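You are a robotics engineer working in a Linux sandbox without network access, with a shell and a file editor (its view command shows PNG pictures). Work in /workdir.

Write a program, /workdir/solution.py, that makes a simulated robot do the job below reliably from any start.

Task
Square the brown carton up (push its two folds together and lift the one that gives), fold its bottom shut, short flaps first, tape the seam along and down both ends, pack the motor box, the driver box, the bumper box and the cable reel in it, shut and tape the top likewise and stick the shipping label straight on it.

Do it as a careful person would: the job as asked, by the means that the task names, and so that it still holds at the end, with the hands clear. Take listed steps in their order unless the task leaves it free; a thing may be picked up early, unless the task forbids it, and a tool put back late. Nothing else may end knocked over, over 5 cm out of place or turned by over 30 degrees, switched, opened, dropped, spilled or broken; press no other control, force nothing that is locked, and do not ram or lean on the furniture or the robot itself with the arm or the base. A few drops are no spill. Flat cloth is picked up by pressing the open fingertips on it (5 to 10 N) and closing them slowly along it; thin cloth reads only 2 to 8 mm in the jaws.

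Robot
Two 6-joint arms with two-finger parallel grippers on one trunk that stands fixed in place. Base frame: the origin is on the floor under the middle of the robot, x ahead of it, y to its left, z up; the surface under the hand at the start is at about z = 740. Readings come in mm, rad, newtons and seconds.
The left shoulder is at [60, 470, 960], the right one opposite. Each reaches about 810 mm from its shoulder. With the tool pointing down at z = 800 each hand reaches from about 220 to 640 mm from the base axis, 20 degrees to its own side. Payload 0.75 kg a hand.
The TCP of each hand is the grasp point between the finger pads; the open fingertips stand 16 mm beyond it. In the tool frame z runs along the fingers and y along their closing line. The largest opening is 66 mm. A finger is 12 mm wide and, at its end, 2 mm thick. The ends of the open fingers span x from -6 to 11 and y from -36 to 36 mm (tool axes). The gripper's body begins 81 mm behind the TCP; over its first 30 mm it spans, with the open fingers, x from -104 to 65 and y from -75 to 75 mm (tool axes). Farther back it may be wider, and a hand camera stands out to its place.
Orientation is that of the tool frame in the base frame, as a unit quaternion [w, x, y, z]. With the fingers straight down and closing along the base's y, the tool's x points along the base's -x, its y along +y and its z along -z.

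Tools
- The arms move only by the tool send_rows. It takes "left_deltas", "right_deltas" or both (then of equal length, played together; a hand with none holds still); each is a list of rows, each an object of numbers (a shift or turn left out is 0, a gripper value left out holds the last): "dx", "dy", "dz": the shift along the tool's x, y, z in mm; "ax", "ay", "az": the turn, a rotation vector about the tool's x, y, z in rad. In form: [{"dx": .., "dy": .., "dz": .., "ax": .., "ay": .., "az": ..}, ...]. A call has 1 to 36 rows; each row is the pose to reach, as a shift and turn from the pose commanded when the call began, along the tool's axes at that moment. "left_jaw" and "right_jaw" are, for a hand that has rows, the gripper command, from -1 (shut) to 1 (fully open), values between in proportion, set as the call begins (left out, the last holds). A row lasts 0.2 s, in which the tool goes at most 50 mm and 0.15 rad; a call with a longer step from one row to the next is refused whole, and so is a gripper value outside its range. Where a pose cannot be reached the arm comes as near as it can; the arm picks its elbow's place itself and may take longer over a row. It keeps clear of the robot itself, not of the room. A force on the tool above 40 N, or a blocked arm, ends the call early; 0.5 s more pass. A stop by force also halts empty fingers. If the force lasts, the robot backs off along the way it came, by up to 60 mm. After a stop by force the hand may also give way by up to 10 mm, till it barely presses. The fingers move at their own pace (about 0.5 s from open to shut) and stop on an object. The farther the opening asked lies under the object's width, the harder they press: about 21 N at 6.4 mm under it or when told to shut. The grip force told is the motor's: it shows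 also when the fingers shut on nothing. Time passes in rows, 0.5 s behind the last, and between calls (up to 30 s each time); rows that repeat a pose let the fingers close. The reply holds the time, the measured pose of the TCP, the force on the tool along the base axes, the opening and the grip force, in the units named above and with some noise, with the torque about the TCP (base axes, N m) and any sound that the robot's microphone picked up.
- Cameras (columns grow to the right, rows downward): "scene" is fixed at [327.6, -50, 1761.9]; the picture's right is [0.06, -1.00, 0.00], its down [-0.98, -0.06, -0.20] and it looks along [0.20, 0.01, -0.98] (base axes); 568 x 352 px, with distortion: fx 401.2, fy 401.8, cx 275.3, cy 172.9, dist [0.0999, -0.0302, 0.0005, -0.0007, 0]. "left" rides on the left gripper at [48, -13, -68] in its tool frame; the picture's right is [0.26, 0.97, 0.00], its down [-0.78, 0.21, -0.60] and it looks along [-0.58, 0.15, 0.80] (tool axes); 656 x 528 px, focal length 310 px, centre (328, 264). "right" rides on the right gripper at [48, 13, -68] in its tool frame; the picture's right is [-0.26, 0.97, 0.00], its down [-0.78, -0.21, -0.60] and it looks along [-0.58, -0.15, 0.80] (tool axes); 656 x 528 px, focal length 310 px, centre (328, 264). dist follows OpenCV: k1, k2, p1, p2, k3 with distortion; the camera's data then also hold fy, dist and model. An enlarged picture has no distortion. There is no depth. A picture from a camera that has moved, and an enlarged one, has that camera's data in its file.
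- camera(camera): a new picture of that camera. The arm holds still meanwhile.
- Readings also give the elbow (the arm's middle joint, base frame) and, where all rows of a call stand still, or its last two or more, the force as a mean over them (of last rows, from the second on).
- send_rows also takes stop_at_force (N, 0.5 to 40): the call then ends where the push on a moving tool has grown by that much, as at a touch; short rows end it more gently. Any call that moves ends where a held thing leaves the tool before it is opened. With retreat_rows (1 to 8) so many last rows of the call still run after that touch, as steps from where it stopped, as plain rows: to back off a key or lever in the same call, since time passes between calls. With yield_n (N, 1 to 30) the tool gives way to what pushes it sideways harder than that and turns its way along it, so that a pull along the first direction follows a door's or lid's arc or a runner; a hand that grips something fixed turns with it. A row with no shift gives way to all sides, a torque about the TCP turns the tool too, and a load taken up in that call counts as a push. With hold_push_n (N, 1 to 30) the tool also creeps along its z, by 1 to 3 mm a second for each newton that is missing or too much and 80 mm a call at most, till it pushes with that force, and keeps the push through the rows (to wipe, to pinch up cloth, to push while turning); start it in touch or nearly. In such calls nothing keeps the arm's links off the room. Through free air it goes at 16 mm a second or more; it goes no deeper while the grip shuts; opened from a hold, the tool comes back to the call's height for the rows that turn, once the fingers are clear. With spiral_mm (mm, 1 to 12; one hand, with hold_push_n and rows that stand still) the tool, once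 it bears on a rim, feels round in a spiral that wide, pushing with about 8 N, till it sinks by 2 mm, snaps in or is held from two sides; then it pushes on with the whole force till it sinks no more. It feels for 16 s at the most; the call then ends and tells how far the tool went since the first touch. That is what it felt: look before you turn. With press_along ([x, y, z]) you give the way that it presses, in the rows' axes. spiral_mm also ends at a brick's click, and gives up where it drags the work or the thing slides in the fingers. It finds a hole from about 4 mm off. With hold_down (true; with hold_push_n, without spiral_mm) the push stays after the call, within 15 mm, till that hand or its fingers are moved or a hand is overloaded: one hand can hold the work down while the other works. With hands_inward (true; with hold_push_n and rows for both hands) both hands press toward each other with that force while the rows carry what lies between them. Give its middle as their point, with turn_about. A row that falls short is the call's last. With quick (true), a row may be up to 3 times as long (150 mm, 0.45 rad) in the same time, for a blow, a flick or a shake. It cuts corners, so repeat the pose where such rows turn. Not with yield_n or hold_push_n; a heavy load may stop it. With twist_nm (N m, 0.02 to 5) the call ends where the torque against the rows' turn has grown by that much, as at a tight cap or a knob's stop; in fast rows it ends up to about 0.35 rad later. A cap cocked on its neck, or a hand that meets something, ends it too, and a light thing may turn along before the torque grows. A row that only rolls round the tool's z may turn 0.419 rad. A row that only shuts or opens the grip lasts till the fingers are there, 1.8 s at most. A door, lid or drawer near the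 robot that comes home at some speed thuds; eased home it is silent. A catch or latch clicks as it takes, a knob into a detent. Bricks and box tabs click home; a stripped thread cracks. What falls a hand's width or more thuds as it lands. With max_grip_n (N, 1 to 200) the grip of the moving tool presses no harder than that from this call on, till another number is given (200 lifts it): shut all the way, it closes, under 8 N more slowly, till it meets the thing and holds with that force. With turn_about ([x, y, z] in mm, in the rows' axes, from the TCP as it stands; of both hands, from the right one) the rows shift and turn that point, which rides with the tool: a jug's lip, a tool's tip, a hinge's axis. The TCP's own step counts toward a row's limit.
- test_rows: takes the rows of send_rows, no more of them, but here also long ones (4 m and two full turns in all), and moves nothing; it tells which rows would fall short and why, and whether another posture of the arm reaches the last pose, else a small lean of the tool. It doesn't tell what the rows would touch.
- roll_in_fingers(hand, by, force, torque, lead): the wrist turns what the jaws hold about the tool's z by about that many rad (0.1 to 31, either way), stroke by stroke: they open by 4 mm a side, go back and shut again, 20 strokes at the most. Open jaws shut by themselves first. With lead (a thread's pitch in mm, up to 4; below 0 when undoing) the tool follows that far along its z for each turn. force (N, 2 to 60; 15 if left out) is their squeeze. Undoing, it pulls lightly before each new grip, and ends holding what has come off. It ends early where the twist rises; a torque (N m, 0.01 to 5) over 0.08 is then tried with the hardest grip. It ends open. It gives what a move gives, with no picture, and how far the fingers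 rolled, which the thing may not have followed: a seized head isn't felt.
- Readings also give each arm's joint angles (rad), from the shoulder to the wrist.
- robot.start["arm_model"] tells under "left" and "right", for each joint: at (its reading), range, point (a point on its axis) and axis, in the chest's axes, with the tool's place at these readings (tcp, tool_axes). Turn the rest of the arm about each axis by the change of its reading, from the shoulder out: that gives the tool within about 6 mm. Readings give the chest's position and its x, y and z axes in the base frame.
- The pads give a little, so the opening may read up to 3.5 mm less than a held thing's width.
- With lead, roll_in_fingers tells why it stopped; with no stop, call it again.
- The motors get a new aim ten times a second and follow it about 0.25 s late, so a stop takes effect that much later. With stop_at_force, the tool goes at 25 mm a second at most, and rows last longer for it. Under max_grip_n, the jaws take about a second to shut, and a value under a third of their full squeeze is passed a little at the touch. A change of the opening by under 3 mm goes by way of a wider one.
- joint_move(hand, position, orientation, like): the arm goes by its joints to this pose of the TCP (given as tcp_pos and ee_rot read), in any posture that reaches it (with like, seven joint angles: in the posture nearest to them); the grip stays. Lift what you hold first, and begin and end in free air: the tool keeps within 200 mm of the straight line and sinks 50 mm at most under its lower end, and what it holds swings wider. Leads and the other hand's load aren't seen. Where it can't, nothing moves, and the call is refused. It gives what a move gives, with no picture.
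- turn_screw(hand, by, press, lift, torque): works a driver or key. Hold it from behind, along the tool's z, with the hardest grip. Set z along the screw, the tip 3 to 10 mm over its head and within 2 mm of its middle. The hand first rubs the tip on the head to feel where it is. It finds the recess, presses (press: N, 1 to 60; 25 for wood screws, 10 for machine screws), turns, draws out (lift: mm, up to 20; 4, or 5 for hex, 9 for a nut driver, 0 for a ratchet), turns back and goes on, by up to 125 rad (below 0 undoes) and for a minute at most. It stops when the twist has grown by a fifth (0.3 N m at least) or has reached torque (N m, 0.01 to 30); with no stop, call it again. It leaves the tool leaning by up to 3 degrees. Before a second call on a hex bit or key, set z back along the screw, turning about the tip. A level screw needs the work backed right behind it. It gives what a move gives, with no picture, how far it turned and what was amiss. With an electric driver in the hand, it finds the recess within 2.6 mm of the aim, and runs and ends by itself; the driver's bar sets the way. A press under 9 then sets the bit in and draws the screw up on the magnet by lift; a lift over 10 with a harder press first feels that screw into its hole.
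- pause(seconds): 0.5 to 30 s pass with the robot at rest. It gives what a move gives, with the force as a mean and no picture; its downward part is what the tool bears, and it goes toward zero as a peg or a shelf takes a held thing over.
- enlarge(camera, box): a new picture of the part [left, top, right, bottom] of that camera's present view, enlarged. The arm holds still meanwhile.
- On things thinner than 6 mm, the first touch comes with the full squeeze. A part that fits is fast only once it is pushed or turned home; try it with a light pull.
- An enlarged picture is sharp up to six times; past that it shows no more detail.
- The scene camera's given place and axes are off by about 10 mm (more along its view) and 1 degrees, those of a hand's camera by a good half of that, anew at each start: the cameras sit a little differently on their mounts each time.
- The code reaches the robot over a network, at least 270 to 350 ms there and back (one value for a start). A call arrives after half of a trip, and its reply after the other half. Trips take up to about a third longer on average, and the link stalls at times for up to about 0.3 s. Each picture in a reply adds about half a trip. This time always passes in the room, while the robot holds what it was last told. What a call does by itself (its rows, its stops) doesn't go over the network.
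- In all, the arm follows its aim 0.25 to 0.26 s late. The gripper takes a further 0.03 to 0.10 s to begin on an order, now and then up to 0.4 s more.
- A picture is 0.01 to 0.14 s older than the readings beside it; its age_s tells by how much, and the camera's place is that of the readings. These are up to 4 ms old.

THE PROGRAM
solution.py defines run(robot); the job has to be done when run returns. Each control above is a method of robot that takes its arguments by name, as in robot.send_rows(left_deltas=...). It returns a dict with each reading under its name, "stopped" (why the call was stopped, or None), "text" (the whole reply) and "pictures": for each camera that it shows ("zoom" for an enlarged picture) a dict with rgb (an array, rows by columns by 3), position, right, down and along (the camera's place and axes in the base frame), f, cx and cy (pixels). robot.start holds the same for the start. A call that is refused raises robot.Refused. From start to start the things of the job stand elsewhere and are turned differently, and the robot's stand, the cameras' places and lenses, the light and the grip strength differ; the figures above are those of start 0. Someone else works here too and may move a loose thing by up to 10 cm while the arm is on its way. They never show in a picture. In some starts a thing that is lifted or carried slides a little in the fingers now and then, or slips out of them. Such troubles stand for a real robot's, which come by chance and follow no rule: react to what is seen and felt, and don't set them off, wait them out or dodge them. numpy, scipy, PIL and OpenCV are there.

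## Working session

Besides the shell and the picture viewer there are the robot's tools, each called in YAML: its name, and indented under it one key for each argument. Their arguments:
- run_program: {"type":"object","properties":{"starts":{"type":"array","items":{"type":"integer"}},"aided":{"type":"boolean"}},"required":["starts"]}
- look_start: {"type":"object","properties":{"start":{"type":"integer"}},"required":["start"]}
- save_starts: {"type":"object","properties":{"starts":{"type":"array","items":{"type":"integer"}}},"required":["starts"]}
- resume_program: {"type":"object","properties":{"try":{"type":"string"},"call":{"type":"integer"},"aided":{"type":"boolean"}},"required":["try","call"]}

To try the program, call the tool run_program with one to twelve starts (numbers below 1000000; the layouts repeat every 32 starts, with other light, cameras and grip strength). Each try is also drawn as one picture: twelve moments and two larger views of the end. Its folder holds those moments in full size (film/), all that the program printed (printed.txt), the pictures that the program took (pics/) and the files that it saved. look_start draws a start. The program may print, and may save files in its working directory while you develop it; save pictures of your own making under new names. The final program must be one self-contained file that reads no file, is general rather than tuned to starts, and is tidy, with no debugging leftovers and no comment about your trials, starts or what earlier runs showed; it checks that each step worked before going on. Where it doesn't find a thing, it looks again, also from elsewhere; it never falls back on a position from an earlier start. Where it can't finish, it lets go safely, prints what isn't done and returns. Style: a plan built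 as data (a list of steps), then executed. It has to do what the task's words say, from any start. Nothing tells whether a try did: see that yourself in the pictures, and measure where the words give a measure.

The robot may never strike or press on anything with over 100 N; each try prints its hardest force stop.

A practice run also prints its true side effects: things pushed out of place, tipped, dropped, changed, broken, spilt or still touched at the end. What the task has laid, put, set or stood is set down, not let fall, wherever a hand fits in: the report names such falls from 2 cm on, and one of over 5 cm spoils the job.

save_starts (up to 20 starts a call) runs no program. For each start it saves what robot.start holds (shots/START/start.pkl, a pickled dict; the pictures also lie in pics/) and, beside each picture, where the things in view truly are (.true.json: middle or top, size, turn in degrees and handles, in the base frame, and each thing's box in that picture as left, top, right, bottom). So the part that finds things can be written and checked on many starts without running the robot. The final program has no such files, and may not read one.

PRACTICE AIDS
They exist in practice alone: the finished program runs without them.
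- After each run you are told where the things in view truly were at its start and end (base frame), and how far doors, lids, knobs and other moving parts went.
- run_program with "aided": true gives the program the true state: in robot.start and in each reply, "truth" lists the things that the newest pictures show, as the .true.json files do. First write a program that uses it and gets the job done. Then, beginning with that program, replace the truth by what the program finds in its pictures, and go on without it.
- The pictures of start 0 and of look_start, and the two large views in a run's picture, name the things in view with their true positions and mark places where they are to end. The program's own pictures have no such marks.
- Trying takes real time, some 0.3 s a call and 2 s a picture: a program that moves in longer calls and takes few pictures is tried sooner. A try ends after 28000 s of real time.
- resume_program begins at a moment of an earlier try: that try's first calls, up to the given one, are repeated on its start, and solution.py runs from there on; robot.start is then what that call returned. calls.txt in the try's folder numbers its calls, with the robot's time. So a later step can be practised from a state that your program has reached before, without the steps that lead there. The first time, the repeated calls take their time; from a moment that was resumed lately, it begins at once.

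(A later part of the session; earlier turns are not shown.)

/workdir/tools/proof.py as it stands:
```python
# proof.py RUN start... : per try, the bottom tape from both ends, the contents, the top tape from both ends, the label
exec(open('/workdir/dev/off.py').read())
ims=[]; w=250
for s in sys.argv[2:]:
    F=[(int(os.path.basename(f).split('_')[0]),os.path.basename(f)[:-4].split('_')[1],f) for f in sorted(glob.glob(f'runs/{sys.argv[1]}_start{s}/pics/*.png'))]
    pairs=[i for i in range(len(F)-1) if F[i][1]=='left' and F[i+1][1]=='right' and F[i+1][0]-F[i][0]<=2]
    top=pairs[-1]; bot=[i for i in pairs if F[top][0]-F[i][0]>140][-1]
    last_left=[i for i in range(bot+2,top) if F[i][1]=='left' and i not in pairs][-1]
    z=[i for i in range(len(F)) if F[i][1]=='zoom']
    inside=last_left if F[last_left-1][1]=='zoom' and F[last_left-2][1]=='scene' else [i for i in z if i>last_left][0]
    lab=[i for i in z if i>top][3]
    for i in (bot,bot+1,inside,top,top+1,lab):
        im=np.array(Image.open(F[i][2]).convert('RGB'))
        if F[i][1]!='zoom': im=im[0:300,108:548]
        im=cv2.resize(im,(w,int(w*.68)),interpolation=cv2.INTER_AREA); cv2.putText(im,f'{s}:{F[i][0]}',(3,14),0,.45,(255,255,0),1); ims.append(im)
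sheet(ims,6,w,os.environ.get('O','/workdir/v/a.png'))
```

View /workdir/v/b.png

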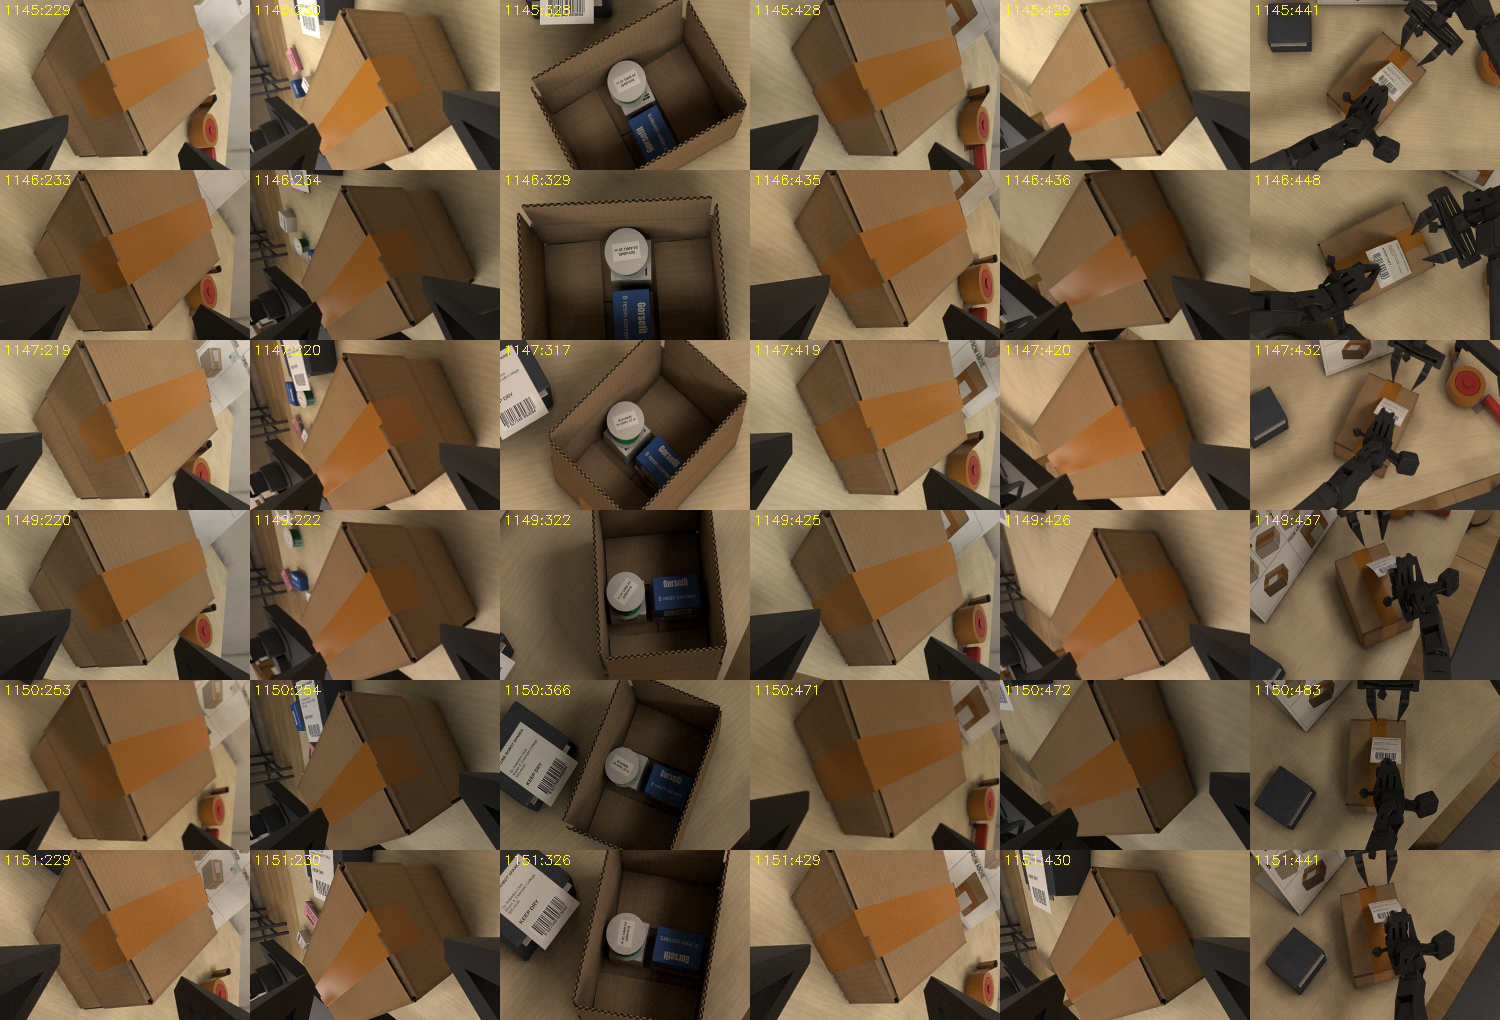

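View /workdir/v/c.png

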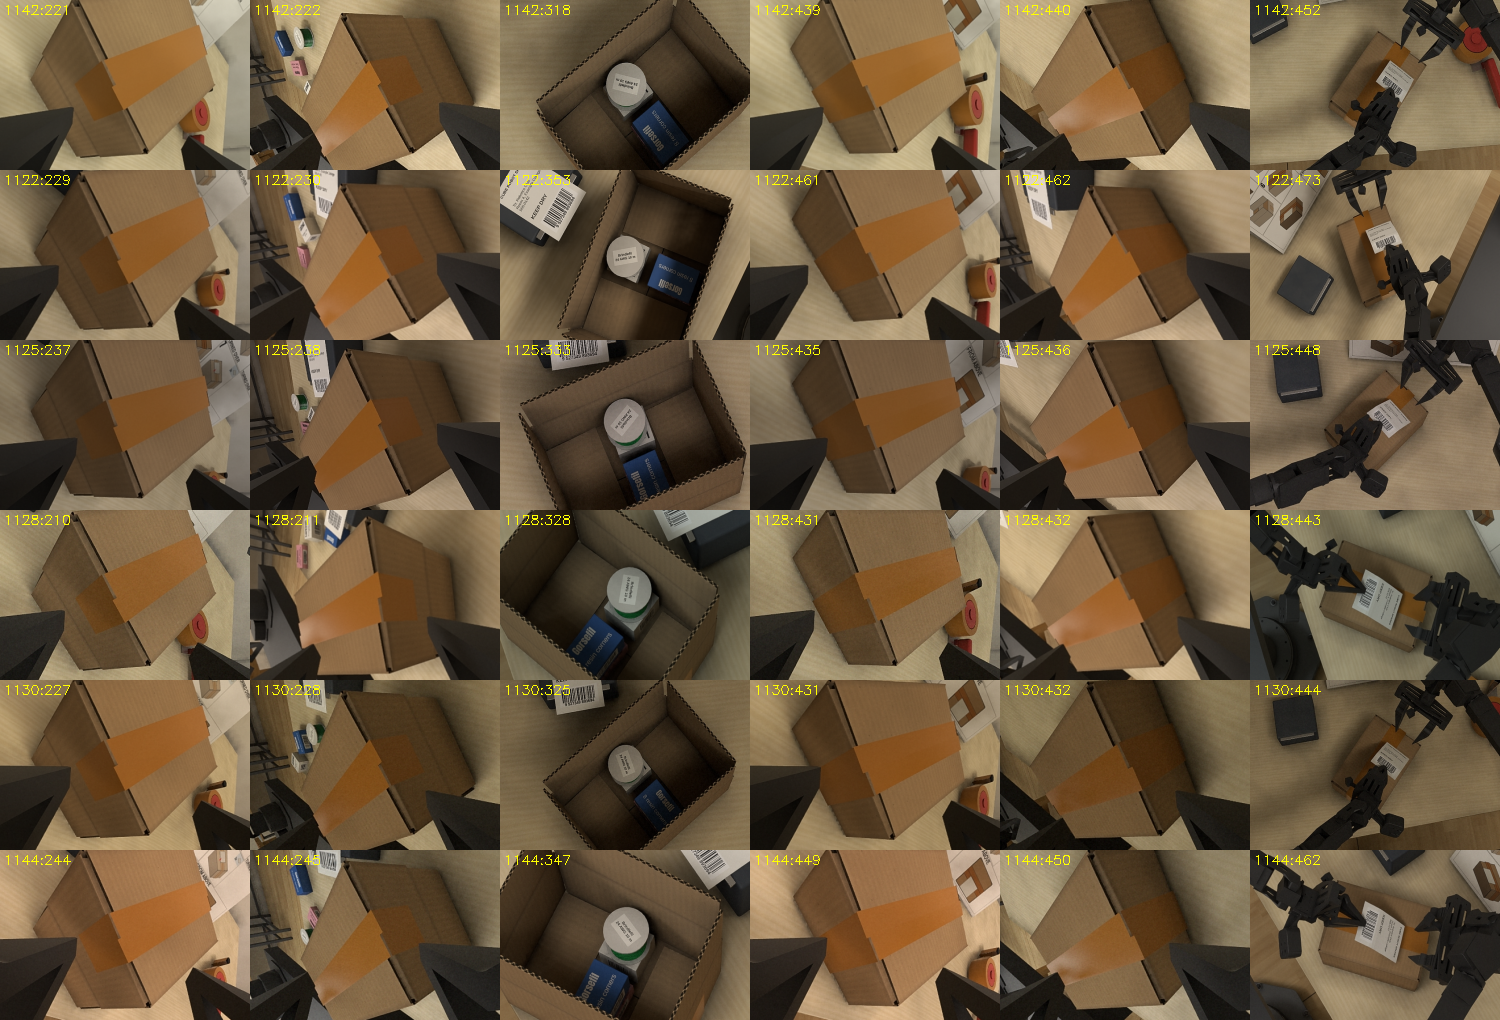

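View /workdir/runs/095_start1142/film.png

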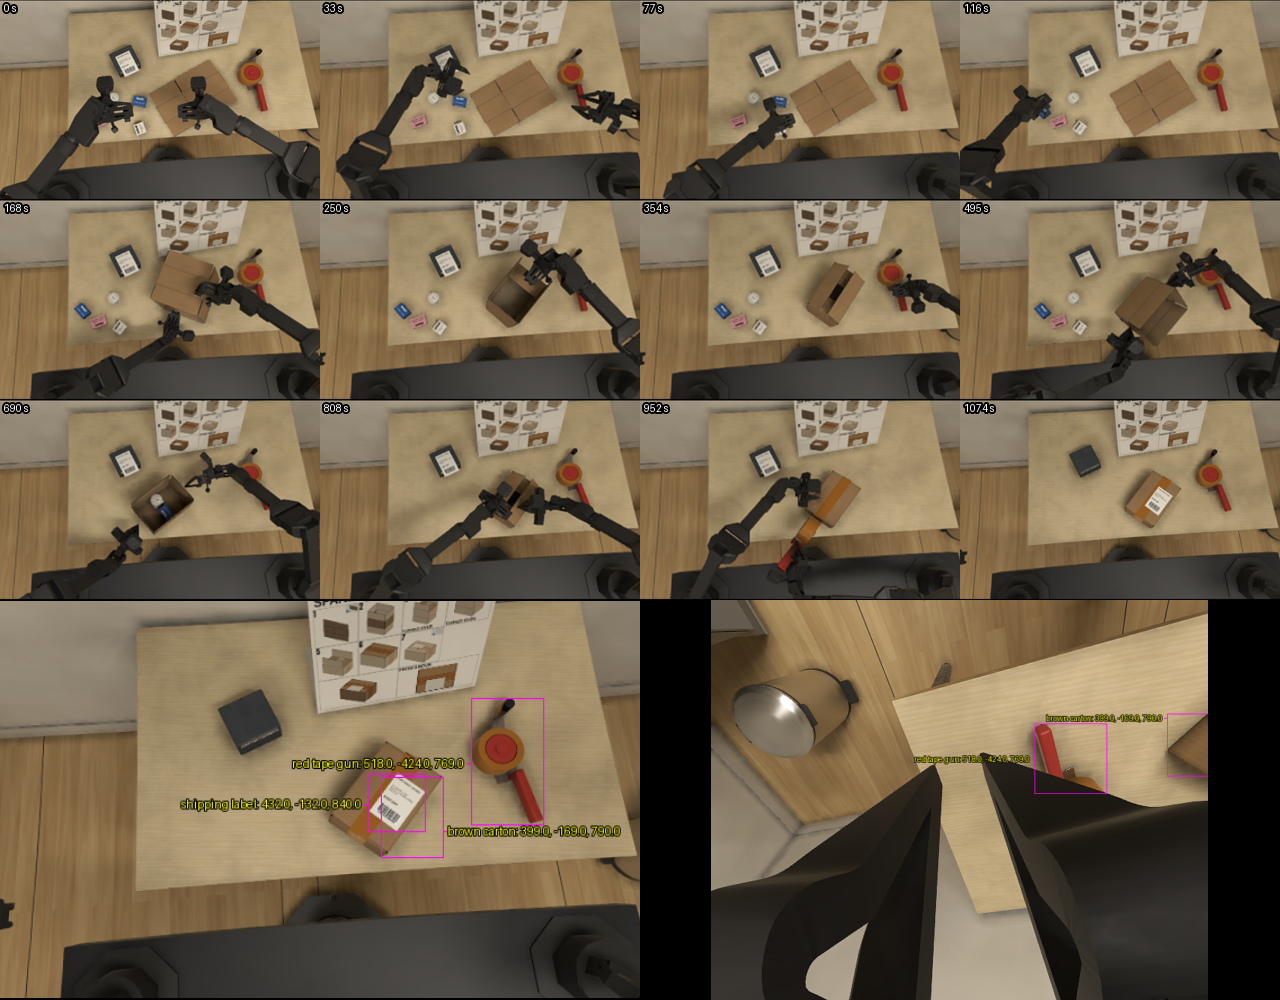

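run_program:
  starts: [1152,1158,1161,1164,1166,1167,1171,1172,1175,1180,1153,1155]
  aided: false

```text
start 1152: the program ran to its end; ended at 1048 s after 426 calls; force stops 0; side effects: none; picture: runs/096_start1152/film.png
truly, at the start (base frame, mm): brown carton middle [531.0, -189.0, 742.0], turned -88.0 degrees; motor box middle [410.0, 20.0, 759.0], turned -157.0 degrees; brown carton inside top [489.0, -190.0, 818.0], turned -88.0 degrees; driver box middle [425.0, 108.0, 751.0], turned 159.0 degrees; bumper box middle [428.0, 198.0, 756.0], turned 180.0 degrees; cable reel middle [541.0, 239.0, 757.0], turned 179.0 degrees; shipping label middle [655.0, 112.0, 815.0], turned -118.0 degrees; brown carton left bottom flap middle [447.0, -156.0, 748.0], turned to 0.0 degrees (shut 90.0, open 0.0); brown carton front bottom flap middle [445.0, -191.0, 742.0], turned to 0.0 degrees (shut 90.0, open 0.0); brown carton left wall middle [530.0, -154.0, 748.0], turned to 2.0 degrees (shut 90.0, open 0.0); brown carton back bottom flap middle [449.0, -341.0, 751.0], turned to 0.0 degrees (shut 90.0, open 0.0); brown carton back wall middle [535.0, -339.0, 751.0], turned to 178.0 degrees (shut 90.0, open 0.0); brown carton left top flap middle [612.0, -151.0, 748.0], turned to 0.0 degrees (shut 90.0, open 0.0); brown carton front top flap middle [617.0, -186.0, 742.0], turned to 0.0 degrees (shut 90.0, open 0.0); brown carton back top flap middle [622.0, -336.0, 751.0], turned to 0.0 degrees (shut 90.0, open 0.0); label feeder middle [678.0, 100.0, 777.0], turned -118.0 degrees
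truly, at the end (base frame, mm): brown carton middle [406.0, -169.0, 790.0], turned 137.0 degrees; shipping label middle [437.0, -134.0, 840.0], turned -133.0 degrees; red tape gun middle [530.0, -538.0, 769.0], turned -3.0 degrees
truly, parts that move: brown carton left bottom flap turns from 90 (shut) to 0 (open) degrees: 0 at the start, 0 to 150.7 on the way, 89.7 at the end; brown carton front bottom flap turns from 90 (shut) to 0 (open) degrees: 0 at the start, -0.1 to 90.3 on the way, 90 at the end; brown carton left wall turns from 90 (shut) to 0 (open) degrees: 2 at the start, 2 to 135 on the way, 87.8 at the end; brown carton back bottom flap turns from 90 (shut) to 0 (open) degrees: 0 at the start, -3.2 to 90.3 on the way, 90 at the end; brown carton back wall turns from 90 (shut) to 0 (open) degrees: 178 at the start, 45 to 178 on the way, 92.2 at the end; brown carton left top flap turns from 90 (shut) to 0 (open) degrees: 0 at the start, -2.7 to 150.2 on the way, 89.9 at the end; brown carton front top flap turns from 90 (shut) to 0 (open) degrees: 0 at the start, -0.3 to 90.4 on the way, 90.2 at the end; brown carton back top flap turns from 90 (shut) to 0 (open) degrees: 0 at the start, -0.6 to 90.4 on the way, 90.2 at the end
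Could not pack the cable reel: the cable reel is not where it should be
Done.

start 1158: the program ran to its end; ended at 1137 s after 451 calls; force stops 0; side effects: none; picture: runs/096_start1158/film.png
truly, at the start (base frame, mm): brown carton middle [392.0, -237.0, 742.0], turned -98.0 degrees; motor box middle [355.0, -3.0, 759.0], turned 9.0 degrees; brown carton inside top [350.0, -231.0, 818.0], turned -98.0 degrees; driver box middle [383.0, 123.0, 751.0], turned -131.0 degrees; bumper box middle [607.0, -77.0, 756.0], turned -29.0 degrees; cable reel middle [438.0, -67.0, 757.0], turned 155.0 degrees; shipping label middle [499.0, 78.0, 815.0], turned -87.0 degrees; label feeder middle [525.0, 79.0, 777.0], turned -87.0 degrees; brown carton back wall middle [372.0, -385.0, 751.0], turned to 178.0 degrees (shut 90.0, open 0.0); brown carton back top flap middle [458.0, -397.0, 751.0], turned to 0.0 degrees (shut 90.0, open 0.0); brown carton front top flap middle [477.0, -248.0, 742.0], turned to 0.0 degrees (shut 90.0, open 0.0); brown carton left wall middle [397.0, -202.0, 748.0], turned to 2.0 degrees (shut 90.0, open 0.0); brown carton left top flap middle [478.0, -213.0, 748.0], turned to 0.0 degrees (shut 90.0, open 0.0); brown carton back bottom flap middle [287.0, -374.0, 751.0], turned to 0.0 degrees (shut 90.0, open 0.0); brown carton front bottom flap middle [306.0, -225.0, 742.0], turned to 0.0 degrees (shut 90.0, open 0.0); brown carton left bottom flap middle [315.0, -191.0, 748.0], turned to 0.0 degrees (shut 90.0, open 0.0)
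truly, at the end (base frame, mm): brown carton middle [400.0, -192.0, 790.0], turned 138.0 degrees; shipping label middle [435.0, -154.0, 840.0], turned -132.0 degrees; red tape gun middle [367.0, -652.0, 769.0], turned 3.0 degrees
truly, parts that move: brown carton back wall turns from 90 (shut) to 0 (open) degrees: 178 at the start, 45 to 178 on the way, 92.6 at the end; brown carton back top flap turns from 90 (shut) to 0 (open) degrees: 0 at the start, -1.3 to 90.4 on the way, 90.2 at the end; brown carton front top flap turns from 90 (shut) to 0 (open) degrees: 0 at the start, -0.7 to 90.4 on the way, 90.2 at the end; brown carton left wall turns from 90 (shut) to 0 (open) degrees: 2 at the start, 2 to 135 on the way, 87.4 at the end; brown carton left top flap turns from 90 (shut) to 0 (open) degrees: 0 at the start, -1.9 to 151 on the way, 91.2 at the end; brown carton back bottom flap turns from 90 (shut) to 0 (open) degrees: 0 at the start, -4.1 to 90.4 on the way, 90 at the end; brown carton front bottom flap turns from 90 (shut) to 0 (open) degrees: 0 at the start, -0.1 to 90.3 on the way, 90 at the end; brown carton left bottom flap turns from 90 (shut) to 0 (open) degrees: 0 at the start, 0 to 148.1 on the way, 89.7 at the end
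Could not clear the way: the fingers have missed the motor box
Done.

start 1161: the program ran to its end; ended at 1046 s after 412 calls; force stops 0; side effects: none; picture: runs/096_start1161/film.png
truly, at the start (base frame, mm): motor box middle [350.0, 224.0, 759.0], turned 94.0 degrees; brown carton inside top [489.0, -142.0, 818.0], turned -109.0 degrees; driver box middle [342.0, 88.0, 751.0], turned -38.0 degrees; bumper box middle [367.0, -35.0, 756.0], turned -123.0 degrees; cable reel middle [477.0, 55.0, 757.0], turned -6.0 degrees; shipping label middle [567.0, 125.0, 815.0], turned -93.0 degrees; brown carton front bottom flap middle [448.0, -128.0, 742.0], turned to 0.0 degrees (shut 90.0, open 0.0); brown carton left bottom flap middle [463.0, -96.0, 748.0], turned to 0.0 degrees (shut 90.0, open 0.0); brown carton back bottom flap middle [399.0, -270.0, 751.0], turned to 0.0 degrees (shut 90.0, open 0.0); label feeder middle [593.0, 123.0, 777.0], turned -93.0 degrees; brown carton left wall middle [541.0, -123.0, 748.0], turned to 2.0 degrees (shut 90.0, open 0.0); brown carton back wall middle [480.0, -298.0, 751.0], turned to 178.0 degrees (shut 90.0, open 0.0); brown carton left top flap middle [619.0, -150.0, 748.0], turned to 0.0 degrees (shut 90.0, open 0.0); brown carton front top flap middle [611.0, -184.0, 742.0], turned to 0.0 degrees (shut 90.0, open 0.0); brown carton back top flap middle [562.0, -326.0, 751.0], turned to 0.0 degrees (shut 90.0, open 0.0)
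truly, at the end (base frame, mm): brown carton middle [404.0, -170.0, 790.0], turned 136.0 degrees; shipping label middle [439.0, -133.0, 840.0], turned -134.0 degrees; red tape gun middle [494.0, -522.0, 769.0], turned 6.0 degrees
truly, parts that move: brown carton front bottom flap turns from 90 (shut) to 0 (open) degrees: 0 at the start, -0.1 to 90.3 on the way, 90 at the end; brown carton left bottom flap turns from 90 (shut) to 0 (open) degrees: 0 at the start, 0 to 153.4 on the way, 89.7 at the end; brown carton back bottom flap turns from 90 (shut) to 0 (open) degrees: 0 at the start, -3.7 to 90.3 on the way, 90 at the end; brown carton left wall turns from 90 (shut) to 0 (open) degrees: 2 at the start, 2 to 135 on the way, 87.4 at the end; brown carton back wall turns from 90 (shut) to 0 (open) degrees: 178 at the start, 45 to 178 on the way, 92.6 at the end; brown carton left top flap turns from 90 (shut) to 0 (open) degrees: 0 at the start, -0.9 to 155.1 on the way, 91.6 at the end; brown carton front top flap turns from 90 (shut) to 0 (open) degrees: 0 at the start, -0.3 to 90.4 on the way, 90.3 at the end; brown carton back top flap turns from 90 (shut) to 0 (open) degrees: 0 at the start, -1.8 to 90.3 on the way, 90.2 at the end
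Done.

start 1164: the program ran to its end; ended at 1085 s after 438 calls; force stops 0; side effects: none; picture: runs/096_start1164/film.png
truly, at the start (base frame, mm): brown carton middle [442.0, -85.0, 742.0], turned -72.0 degrees; motor box middle [312.0, 63.0, 759.0], turned -106.0 degrees; brown carton inside top [402.0, -98.0, 818.0], turned -72.0 degrees; driver box middle [353.0, 188.0, 751.0], turned 63.0 degrees; bumper box middle [520.0, 118.0, 756.0], turned 12.0 degrees; cable reel middle [566.0, 234.0, 757.0], turned -84.0 degrees; shipping label middle [630.0, 99.0, 815.0], turned -105.0 degrees; brown carton left bottom flap middle [353.0, -77.0, 748.0], turned to 0.0 degrees (shut 90.0, open 0.0); brown carton front bottom flap middle [360.0, -112.0, 742.0], turned to 0.0 degrees (shut 90.0, open 0.0); brown carton left wall middle [432.0, -52.0, 748.0], turned to 2.0 degrees (shut 90.0, open 0.0); brown carton back bottom flap middle [407.0, -255.0, 751.0], turned to 0.0 degrees (shut 90.0, open 0.0); brown carton back wall middle [489.0, -228.0, 751.0], turned to 178.0 degrees (shut 90.0, open 0.0); brown carton left top flap middle [510.0, -26.0, 748.0], turned to 0.0 degrees (shut 90.0, open 0.0); brown carton front top flap middle [524.0, -59.0, 742.0], turned to 0.0 degrees (shut 90.0, open 0.0); brown carton back top flap middle [571.0, -201.0, 751.0], turned to 0.0 degrees (shut 90.0, open 0.0); label feeder middle [656.0, 92.0, 777.0], turned -105.0 degrees
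truly, at the end (base frame, mm): brown carton middle [390.0, -184.0, 790.0], turned 139.0 degrees; shipping label middle [423.0, -143.0, 840.0], turned -131.0 degrees; red tape gun middle [489.0, -532.0, 769.0], turned 10.0 degrees
truly, parts that move: brown carton left bottom flap turns from 90 (shut) to 0 (open) degrees: 0 at the start, 0 to 147.7 on the way, 89.7 at the end; brown carton front bottom flap turns from 90 (shut) to 0 (open) degrees: 0 at the start, -0.1 to 90.4 on the way, 90 at the end; brown carton left wall turns from 90 (shut) to 0 (open) degrees: 2 at the start, 2 to 135 on the way, 87.5 at the end; brown carton back bottom flap turns from 90 (shut) to 0 (open) degrees: 0 at the start, -5.4 to 90.4 on the way, 90 at the end; brown carton back wall turns from 90 (shut) to 0 (open) degrees: 178 at the start, 45 to 178 on the way, 92.5 at the end; brown carton left top flap turns from 90 (shut) to 0 (open) degrees: 0 at the start, 0 to 155.6 on the way, 92.2 at the end; brown carton front top flap turns from 90 (shut) to 0 (open) degrees: 0 at the start, -0.6 to 90.4 on the way, 90.3 at the end; brown carton back top flap turns from 90 (shut) to 0 (open) degrees: 0 at the start, -2.4 to 90.4 on the way, 90.2 at the end
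Could not clear the way: the fingers have missed the driver box
Done.

start 1166: the program ran to its end; ended at 1111 s after 458 calls; force stops 0; side effects: none; picture: runs/096_start1166/film.png
truly, at the start (base frame, mm): motor box middle [347.0, -10.0, 759.0], turned -155.0 degrees; brown carton inside top [428.0, -175.0, 818.0], turned -90.0 degrees; driver box middle [388.0, 90.0, 751.0], turned 76.0 degrees; bumper box middle [470.0, 20.0, 756.0], turned -94.0 degrees; cable reel middle [310.0, 91.0, 757.0], turned -93.0 degrees; shipping label middle [600.0, 50.0, 815.0], turned -90.0 degrees; brown carton back wall middle [470.0, -325.0, 751.0], turned to 178.0 degrees (shut 90.0, open 0.0); brown carton back bottom flap middle [384.0, -325.0, 751.0], turned to 0.0 degrees (shut 90.0, open 0.0); brown carton back top flap middle [556.0, -325.0, 751.0], turned to 0.0 degrees (shut 90.0, open 0.0); brown carton front bottom flap middle [384.0, -175.0, 742.0], turned to 0.0 degrees (shut 90.0, open 0.0); brown carton left wall middle [470.0, -140.0, 748.0], turned to 2.0 degrees (shut 90.0, open 0.0); brown carton left bottom flap middle [388.0, -140.0, 748.0], turned to 0.0 degrees (shut 90.0, open 0.0); brown carton front top flap middle [556.0, -175.0, 742.0], turned to 0.0 degrees (shut 90.0, open 0.0); brown carton left top flap middle [552.0, -140.0, 748.0], turned to 0.0 degrees (shut 90.0, open 0.0); red tape gun middle [504.0, -563.0, 769.0], turned 5.0 degrees; leaflet middle [819.0, -270.0, 873.0], turned -90.0 degrees
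truly, at the end (base frame, mm): brown carton middle [403.0, -179.0, 790.0], turned 137.0 degrees; shipping label middle [434.0, -139.0, 840.0], turned -132.0 degrees; red tape gun middle [503.0, -561.0, 769.0], turned 5.0 degrees
truly, parts that move: brown carton back wall turns from 90 (shut) to 0 (open) degrees: 178 at the start, 45 to 178 on the way, 92 at the end; brown carton back bottom flap turns from 90 (shut) to 0 (open) degrees: 0 at the start, -3.6 to 90.3 on the way, 90 at the end; brown carton back top flap turns from 90 (shut) to 0 (open) degrees: 0 at the start, -0.5 to 90.4 on the way, 90.2 at the end; brown carton front bottom flap turns from 90 (shut) to 0 (open) degrees: 0 at the start, -0.1 to 90.4 on the way, 90 at the end; brown carton left wall turns from 90 (shut) to 0 (open) degrees: 2 at the start, 2 to 135 on the way, 88 at the end; brown carton left bottom flap turns from 90 (shut) to 0 (open) degrees: 0 at the start, 0 to 151 on the way, 89.7 at the end; brown carton front top flap turns from 90 (shut) to 0 (open) degrees: 0 at the start, 0 to 90.3 on the way, 90.2 at the end; brown carton left top flap turns from 90 (shut) to 0 (open) degrees: 0 at the start, -0.6 to 148.9 on the way, 89.9 at the end
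Could not pack the cable reel: the cable reel is not where it should be
Could not pack the cable reel: the cable reel is not where it should be
Done.

start 1167: the program ran to its end; ended at 1013 s after 410 calls; force stops 0; side effects: none; picture: runs/096_start1167/film.png
truly, at the start (base frame, mm): brown carton middle [448.0, -104.0, 742.0], turned -86.0 degrees; motor box middle [311.0, 61.0, 759.0], turned -105.0 degrees; brown carton inside top [406.0, -107.0, 818.0], turned -86.0 degrees; driver box middle [321.0, 176.0, 751.0], turned -128.0 degrees; bumper box middle [414.0, 88.0, 756.0], turned -96.0 degrees; cable reel middle [441.0, 365.0, 757.0], turned -24.0 degrees; shipping label middle [519.0, 151.0, 815.0], turned -81.0 degrees; label feeder middle [545.0, 155.0, 777.0], turned -81.0 degrees; brown carton left bottom flap middle [363.0, -75.0, 748.0], turned to 0.0 degrees (shut 90.0, open 0.0); brown carton front bottom flap middle [362.0, -110.0, 742.0], turned to 0.0 degrees (shut 90.0, open 0.0); brown carton back bottom flap middle [374.0, -260.0, 751.0], turned to 0.0 degrees (shut 90.0, open 0.0); brown carton left wall middle [445.0, -69.0, 748.0], turned to 2.0 degrees (shut 90.0, open 0.0); brown carton back wall middle [460.0, -253.0, 751.0], turned to 178.0 degrees (shut 90.0, open 0.0); brown carton left top flap middle [528.0, -62.0, 748.0], turned to 0.0 degrees (shut 90.0, open 0.0); brown carton front top flap middle [534.0, -97.0, 742.0], turned to 0.0 degrees (shut 90.0, open 0.0); brown carton back top flap middle [546.0, -247.0, 751.0], turned to 0.0 degrees (shut 90.0, open 0.0)
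truly, at the end (base frame, mm): brown carton middle [407.0, -184.0, 790.0], turned 136.0 degrees; shipping label middle [445.0, -146.0, 840.0], turned -134.0 degrees; red tape gun middle [465.0, -504.0, 769.0], turned 15.0 degrees
truly, parts that move: brown carton left bottom flap turns from 90 (shut) to 0 (open) degrees: 0 at the start, 0 to 151.8 on the way, 89.7 at the end; brown carton front bottom flap turns from 90 (shut) to 0 (open) degrees: 0 at the start, -0.1 to 90.3 on the way, 90 at the end; brown carton back bottom flap turns from 90 (shut) to 0 (open) degrees: 0 at the start, -4.5 to 90.3 on the way, 90 at the end; brown carton left wall turns from 90 (shut) to 0 (open) degrees: 2 at the start, 2 to 135 on the way, 87.5 at the end; brown carton back wall turns from 90 (shut) to 0 (open) degrees: 178 at the start, 45 to 178 on the way, 92.5 at the end; brown carton left top flap turns from 90 (shut) to 0 (open) degrees: 0 at the start, -0.3 to 151 on the way, 89.9 at the end; brown carton front top flap turns from 90 (shut) to 0 (open) degrees: 0 at the start, 0 to 90.3 on the way, 90.2 at the end; brown carton back top flap turns from 90 (shut) to 0 (open) degrees: 0 at the start, -1.5 to 90.3 on the way, 90.2 at the end
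Could not tape the top: a move was stopped: stopped in row 13 (right hand): the held thing left the tool; the commanded pose is now the measured one
Done.

start 1171: the program ran to its end; ended at 955 s after 387 calls; force stops 0; side effects: none; picture: runs/096_start1171/film.png
truly, at the start (base frame, mm): brown carton middle [468.0, -39.0, 742.0], turned -77.0 degrees; motor box middle [535.0, 354.0, 759.0], turned 60.0 degrees; brown carton inside top [427.0, -49.0, 818.0], turned -77.0 degrees; driver box middle [354.0, 260.0, 751.0], turned 123.0 degrees; bumper box middle [444.0, 139.0, 756.0], turned 84.0 degrees; cable reel middle [444.0, 227.0, 757.0], turned 112.0 degrees; shipping label middle [568.0, 186.0, 815.0], turned -110.0 degrees; brown carton front bottom flap middle [384.0, -59.0, 742.0], turned to 0.0 degrees (shut 90.0, open 0.0); brown carton left bottom flap middle [379.0, -24.0, 748.0], turned to 0.0 degrees (shut 90.0, open 0.0); brown carton back bottom flap middle [417.0, -205.0, 751.0], turned to 0.0 degrees (shut 90.0, open 0.0); brown carton left wall middle [460.0, -5.0, 748.0], turned to 2.0 degrees (shut 90.0, open 0.0); brown carton back wall middle [501.0, -185.0, 751.0], turned to 178.0 degrees (shut 90.0, open 0.0); brown carton left top flap middle [540.0, 13.0, 748.0], turned to 0.0 degrees (shut 90.0, open 0.0); brown carton front top flap middle [552.0, -20.0, 742.0], turned to 0.0 degrees (shut 90.0, open 0.0); brown carton back top flap middle [586.0, -166.0, 751.0], turned to 0.0 degrees (shut 90.0, open 0.0); label feeder middle [593.0, 177.0, 777.0], turned -110.0 degrees
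truly, at the end (base frame, mm): brown carton middle [393.0, -170.0, 790.0], turned 137.0 degrees; shipping label middle [425.0, -134.0, 840.0], turned -133.0 degrees; red tape gun middle [482.0, -396.0, 769.0], turned 30.0 degrees
truly, parts that move: brown carton front bottom flap turns from 90 (shut) to 0 (open) degrees: 0 at the start, -0.1 to 90.3 on the way, 90 at the end; brown carton left bottom flap turns from 90 (shut) to 0 (open) degrees: 0 at the start, 0 to 151.6 on the way, 89.7 at the end; brown carton back bottom flap turns from 90 (shut) to 0 (open) degrees: 0 at the start, -3.6 to 90.3 on the way, 90 at the end; brown carton left wall turns from 90 (shut) to 0 (open) degrees: 2 at the start, 2 to 135 on the way, 87.6 at the end; brown carton back wall turns from 90 (shut) to 0 (open) degrees: 178 at the start, 45 to 178 on the way, 92.4 at the end; brown carton left top flap turns from 90 (shut) to 0 (open) degrees: 0 at the start, -1.1 to 151.6 on the way, 91.7 at the end; brown carton front top flap turns from 90 (shut) to 0 (open) degrees: 0 at the start, -0.2 to 90.4 on the way, 90.3 at the end; brown carton back top flap turns from 90 (shut) to 0 (open) degrees: 0 at the start, -1.6 to 90.4 on the way, 90.2 at the end
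Done.

start 1172: the program ran to its end; ended at 1219 s after 477 calls; force stops 0; side effects: none; picture: runs/096_start1172/film.png
truly, at the start (base frame, mm): motor box middle [304.0, -25.0, 759.0], turned -155.0 degrees; brown carton inside top [442.0, -121.0, 818.0], turned -96.0 degrees; driver box middle [316.0, 115.0, 751.0], turned -16.0 degrees; bumper box middle [424.0, 240.0, 756.0], turned 80.0 degrees; cable reel middle [427.0, 93.0, 757.0], turned -180.0 degrees; shipping label middle [577.0, 196.0, 815.0], turned -123.0 degrees; brown carton front bottom flap middle [398.0, -117.0, 742.0], turned to 0.0 degrees (shut 90.0, open 0.0); brown carton back bottom flap middle [382.0, -266.0, 751.0], turned to 0.0 degrees (shut 90.0, open 0.0); brown carton left bottom flap middle [406.0, -82.0, 748.0], turned to 0.0 degrees (shut 90.0, open 0.0); brown carton right bottom flap middle [382.0, -301.0, 744.0], turned to -0.0 degrees (shut 90.0, open 0.0); brown carton left wall middle [488.0, -91.0, 748.0], turned to 2.0 degrees (shut 90.0, open 0.0); brown carton back wall middle [467.0, -275.0, 751.0], turned to 178.0 degrees (shut 90.0, open 0.0); label feeder middle [599.0, 182.0, 777.0], turned -123.0 degrees; brown carton right wall middle [464.0, -310.0, 744.0], turned to 2.0 degrees (shut 90.0, open 0.0); brown carton left top flap middle [570.0, -100.0, 748.0], turned to 0.0 degrees (shut 90.0, open 0.0); brown carton front top flap middle [570.0, -135.0, 742.0], turned to 0.0 degrees (shut 90.0, open 0.0)
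truly, at the end (base frame, mm): brown carton middle [398.0, -167.0, 790.0], turned 136.0 degrees; shipping label middle [430.0, -130.0, 840.0], turned -134.0 degrees
truly, parts that move: brown carton front bottom flap turns from 90 (shut) to 0 (open) degrees: 0 at the start, -0.1 to 90.3 on the way, 90 at the end; brown carton back bottom flap turns from 90 (shut) to 0 (open) degrees: 0 at the start, -5.6 to 90.4 on the way, 90 at the end; brown carton left bottom flap turns from 90 (shut) to 0 (open) degrees: 0 at the start, 0 to 150.6 on the way, 89.7 at the end; brown carton right bottom flap turns from 90 (shut) to 0 (open) degrees: -0 at the start, -0 to 149.2 on the way, 89.7 at the end; brown carton left wall turns from 90 (shut) to 0 (open) degrees: 2 at the start, 2 to 135 on the way, 87.4 at the end; brown carton back wall turns from 90 (shut) to 0 (open) degrees: 178 at the start, 45 to 178 on the way, 92.6 at the end; brown carton right wall turns from 90 (shut) to 0 (open) degrees: 2 at the start, 2 to 135 on the way, 87.4 at the end; brown carton left top flap turns from 90 (shut) to 0 (open) degrees: 0 at the start, -0.3 to 148.8 on the way, 90 at the end
Could not pack the driver box: the driver box is not where it should be
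Done.

start 1175: the program ran to its end; ended at 1061 s after 416 calls; force stops 0; side effects: none; picture: runs/096_start1175/film.png
truly, at the start (base frame, mm): motor box middle [385.0, 34.0, 759.0], turned -174.0 degrees; brown carton inside top [412.0, -142.0, 818.0], turned -91.0 degrees; driver box middle [389.0, 139.0, 751.0], turned -62.0 degrees; bumper box middle [515.0, 75.0, 756.0], turned -76.0 degrees; cable reel middle [514.0, 199.0, 757.0], turned 98.0 degrees; shipping label middle [611.0, 164.0, 815.0], turned -99.0 degrees; brown carton left bottom flap middle [372.0, -106.0, 748.0], turned to 0.0 degrees (shut 90.0, open 0.0); brown carton front bottom flap middle [368.0, -141.0, 742.0], turned to 0.0 degrees (shut 90.0, open 0.0); brown carton back bottom flap middle [365.0, -291.0, 751.0], turned to 0.0 degrees (shut 90.0, open 0.0); brown carton left wall middle [455.0, -108.0, 748.0], turned to 2.0 degrees (shut 90.0, open 0.0); brown carton back wall middle [451.0, -293.0, 751.0], turned to 178.0 degrees (shut 90.0, open 0.0); brown carton left top flap middle [537.0, -110.0, 748.0], turned to 0.0 degrees (shut 90.0, open 0.0); brown carton front top flap middle [540.0, -145.0, 742.0], turned to 0.0 degrees (shut 90.0, open 0.0); brown carton back top flap middle [537.0, -295.0, 751.0], turned to 0.0 degrees (shut 90.0, open 0.0)
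truly, at the end (base frame, mm): brown carton middle [384.0, -176.0, 790.0], turned 136.0 degrees; shipping label middle [417.0, -140.0, 840.0], turned -134.0 degrees; red tape gun middle [493.0, -520.0, 769.0], turned 9.0 degrees
truly, parts that move: brown carton left bottom flap turns from 90 (shut) to 0 (open) degrees: 0 at the start, 0 to 154.4 on the way, 89.7 at the end; brown carton front bottom flap turns from 90 (shut) to 0 (open) degrees: 0 at the start, -0.1 to 90.4 on the way, 90.1 at the end; brown carton back bottom flap turns from 90 (shut) to 0 (open) degrees: 0 at the start, -4.3 to 90.3 on the way, 90 at the end; brown carton left wall turns from 90 (shut) to 0 (open) degrees: 2 at the start, 2 to 135 on the way, 87.6 at the end; brown carton back wall turns from 90 (shut) to 0 (open) degrees: 178 at the start, 45 to 178 on the way, 92.4 at the end; brown carton left top flap turns from 90 (shut) to 0 (open) degrees: 0 at the start, -0.8 to 152.9 on the way, 92.3 at the end; brown carton front top flap turns from 90 (shut) to 0 (open) degrees: 0 at the start, 0 to 90.4 on the way, 90.3 at the end; brown carton back top flap turns from 90 (shut) to 0 (open) degrees: 0 at the start, -0.2 to 90.4 on the way, 90.2 at the end
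Done.

start 1180: the program ran to its end; ended at 1038 s after 410 calls; force stops 0; side effects: none; picture: runs/096_start1180/film.png
truly, at the start (base frame, mm): brown carton middle [470.0, -125.0, 742.0], turned -90.0 degrees; motor box middle [371.0, 107.0, 759.0], turned 176.0 degrees; brown carton inside top [428.0, -125.0, 818.0], turned -90.0 degrees; driver box middle [438.0, 267.0, 751.0], turned -28.0 degrees; bumper box middle [480.0, 108.0, 756.0], turned 7.0 degrees; cable reel middle [342.0, 211.0, 757.0], turned -27.0 degrees; shipping label middle [600.0, 100.0, 815.0], turned -90.0 degrees; brown carton back bottom flap middle [384.0, -275.0, 751.0], turned to 0.0 degrees (shut 90.0, open 0.0); brown carton front bottom flap middle [384.0, -125.0, 742.0], turned to 0.0 degrees (shut 90.0, open 0.0); brown carton left bottom flap middle [388.0, -90.0, 748.0], turned to 0.0 degrees (shut 90.0, open 0.0); brown carton back wall middle [470.0, -275.0, 751.0], turned to 178.0 degrees (shut 90.0, open 0.0); brown carton left wall middle [470.0, -90.0, 748.0], turned to 2.0 degrees (shut 90.0, open 0.0); brown carton back top flap middle [556.0, -275.0, 751.0], turned to 0.0 degrees (shut 90.0, open 0.0); brown carton front top flap middle [556.0, -125.0, 742.0], turned to 0.0 degrees (shut 90.0, open 0.0); brown carton left top flap middle [552.0, -90.0, 748.0], turned to 0.0 degrees (shut 90.0, open 0.0); label feeder middle [626.0, 100.0, 777.0], turned -90.0 degrees
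truly, at the end (base frame, mm): brown carton middle [399.0, -178.0, 790.0], turned 137.0 degrees; shipping label middle [432.0, -140.0, 840.0], turned -133.0 degrees; red tape gun middle [502.0, -512.0, 769.0], turned 5.0 degrees
truly, parts that move: brown carton back bottom flap turns from 90 (shut) to 0 (open) degrees: 0 at the start, -3.6 to 90.3 on the way, 90 at the end; brown carton front bottom flap turns from 90 (shut) to 0 (open) degrees: 0 at the start, -0.1 to 90.3 on the way, 90 at the end; brown carton left bottom flap turns from 90 (shut) to 0 (open) degrees: 0 at the start, 0 to 149.9 on the way, 89.7 at the end; brown carton back wall turns from 90 (shut) to 0 (open) degrees: 178 at the start, 45 to 178 on the way, 92.6 at the end; brown carton left wall turns from 90 (shut) to 0 (open) degrees: 2 at the start, 2 to 135 on the way, 87.4 at the end; brown carton back top flap turns from 90 (shut) to 0 (open) degrees: 0 at the start, -1.4 to 90.4 on the way, 90.2 at the end; brown carton front top flap turns from 90 (shut) to 0 (open) degrees: 0 at the start, -1 to 90.4 on the way, 90.3 at the end; brown carton left top flap turns from 90 (shut) to 0 (open) degrees: 0 at the start, -1 to 153 on the way, 92.4 at the end
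Done.

start 1153: the program ran to its end; ended at 995 s after 393 calls; force stops 0; side effects: none; picture: runs/096_start1153/film.png
truly, at the start (base frame, mm): brown carton middle [404.0, -21.0, 742.0], turned -110.0 degrees; motor box middle [377.0, 185.0, 759.0], turned 93.0 degrees; brown carton inside top [364.0, -7.0, 818.0], turned -110.0 degrees; driver box middle [396.0, 359.0, 751.0], turned 94.0 degrees; bumper box middle [485.0, 225.0, 756.0], turned 64.0 degrees; cable reel middle [498.0, 357.0, 757.0], turned 57.0 degrees; shipping label middle [580.0, 177.0, 815.0], turned -97.0 degrees; brown carton left bottom flap middle [338.0, 40.0, 748.0], turned to 0.0 degrees (shut 90.0, open 0.0); brown carton front bottom flap middle [322.0, 8.0, 742.0], turned to 0.0 degrees (shut 90.0, open 0.0); brown carton left wall middle [415.0, 12.0, 748.0], turned to 2.0 degrees (shut 90.0, open 0.0); brown carton back bottom flap middle [272.0, -133.0, 751.0], turned to 0.0 degrees (shut 90.0, open 0.0); brown carton back wall middle [353.0, -162.0, 751.0], turned to 178.0 degrees (shut 90.0, open 0.0); brown carton left top flap middle [493.0, -16.0, 748.0], turned to 0.0 degrees (shut 90.0, open 0.0); brown carton front top flap middle [485.0, -50.0, 742.0], turned to 0.0 degrees (shut 90.0, open 0.0); brown carton back top flap middle [435.0, -191.0, 751.0], turned to 0.0 degrees (shut 90.0, open 0.0); label feeder middle [606.0, 174.0, 777.0], turned -97.0 degrees
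truly, at the end (base frame, mm): brown carton middle [394.0, -167.0, 790.0], turned 135.0 degrees; shipping label middle [428.0, -131.0, 840.0], turned -135.0 degrees; red tape gun middle [490.0, -437.0, 769.0], turned -18.0 degrees
truly, parts that move: brown carton left bottom flap turns from 90 (shut) to 0 (open) degrees: 0 at the start, 0 to 148.2 on the way, 89.7 at the end; brown carton front bottom flap turns from 90 (shut) to 0 (open) degrees: 0 at the start, -0.1 to 90.3 on the way, 90 at the end; brown carton left wall turns from 90 (shut) to 0 (open) degrees: 2 at the start, 2 to 135 on the way, 88.4 at the end; brown carton back bottom flap turns from 90 (shut) to 0 (open) degrees: 0 at the start, -3.2 to 90.3 on the way, 90 at the end; brown carton back wall turns from 90 (shut) to 0 (open) degrees: 178 at the start, 45 to 178 on the way, 91.6 at the end; brown carton left top flap turns from 90 (shut) to 0 (open) degrees: 0 at the start, -1.2 to 153.4 on the way, 92.7 at the end; brown carton front top flap turns from 90 (shut) to 0 (open) degrees: 0 at the start, 0 to 90.5 on the way, 90.4 at the end; brown carton back top flap turns from 90 (shut) to 0 (open) degrees: 0 at the start, -1.3 to 90.4 on the way, 90.2 at the end
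Done.

start 1155: the program ran to its end; ended at 1044 s after 412 calls; force stops 0; side effects: none; picture: runs/096_start1155/film.png
truly, at the start (base frame, mm): brown carton middle [420.0, -75.0, 742.0], turned -90.0 degrees; motor box middle [325.0, 77.0, 759.0], turned 145.0 degrees; brown carton inside top [378.0, -75.0, 818.0], turned -90.0 degrees; driver box middle [357.0, 299.0, 751.0], turned 76.0 degrees; bumper box middle [463.0, 85.0, 756.0], turned -173.0 degrees; cable reel middle [446.0, 312.0, 757.0], turned -106.0 degrees; shipping label middle [550.0, 150.0, 815.0], turned -90.0 degrees; brown carton left bottom flap middle [338.0, -40.0, 748.0], turned to 0.0 degrees (shut 90.0, open 0.0); brown carton front bottom flap middle [334.0, -75.0, 742.0], turned to 0.0 degrees (shut 90.0, open 0.0); brown carton left wall middle [420.0, -40.0, 748.0], turned to 2.0 degrees (shut 90.0, open 0.0); brown carton back bottom flap middle [334.0, -225.0, 751.0], turned to 0.0 degrees (shut 90.0, open 0.0); brown carton left top flap middle [502.0, -40.0, 748.0], turned to 0.0 degrees (shut 90.0, open 0.0); brown carton back wall middle [420.0, -225.0, 751.0], turned to 178.0 degrees (shut 90.0, open 0.0); brown carton front top flap middle [506.0, -75.0, 742.0], turned to 0.0 degrees (shut 90.0, open 0.0); brown carton back top flap middle [506.0, -225.0, 751.0], turned to 0.0 degrees (shut 90.0, open 0.0); label feeder middle [576.0, 150.0, 777.0], turned -90.0 degrees
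truly, at the end (base frame, mm): brown carton middle [394.0, -172.0, 790.0], turned 135.0 degrees; shipping label middle [430.0, -134.0, 840.0], turned -135.0 degrees; red tape gun middle [452.0, -463.0, 769.0], turned 5.0 degrees
truly, parts that move: brown carton left bottom flap turns from 90 (shut) to 0 (open) degrees: 0 at the start, 0 to 149.4 on the way, 89.7 at the end; brown carton front bottom flap turns from 90 (shut) to 0 (open) degrees: 0 at the start, -0.1 to 90.4 on the way, 90 at the end; brown carton left wall turns from 90 (shut) to 0 (open) degrees: 2 at the start, 2 to 135 on the way, 87.8 at the end; brown carton back bottom flap turns from 90 (shut) to 0 (open) degrees: 0 at the start, -4.1 to 90.4 on the way, 90 at the end; brown carton left top flap turns from 90 (shut) to 0 (open) degrees: 0 at the start, -1.2 to 150.4 on the way, 90.3 at the end; brown carton back wall turns from 90 (shut) to 0 (open) degrees: 178 at the start, 45 to 178 on the way, 92.2 at the end; brown carton front top flap turns from 90 (shut) to 0 (open) degrees: 0 at the start, -0.1 to 90.3 on the way, 90.2 at the end; brown carton back top flap turns from 90 (shut) to 0 (open) degrees: 0 at the start, -1.6 to 90.4 on the way, 90.2 at the end
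Done.
```

```bash
cd /workdir; O=v/b.png python3 tools/proof.py 096 1152 1158 1161 1164 1166 1167; O=v/c.png python3 tools/proof.py 096 1171 1172 1175 1180 1153 1155; ls runs/096_start1167/film | head -20; grep -n "left the tool" -B3 -A25 runs/096_start1167/calls.txt | cut -c1-170 | head -60
```

```text
00_0s.png
01_31s.png
02_55s.png
03_100s.png
04_145s.png
05_226s.png
06_294s.png
07_425s.png
08_591s.png
09_789s.png
10_878s.png
11_1013s.png
```

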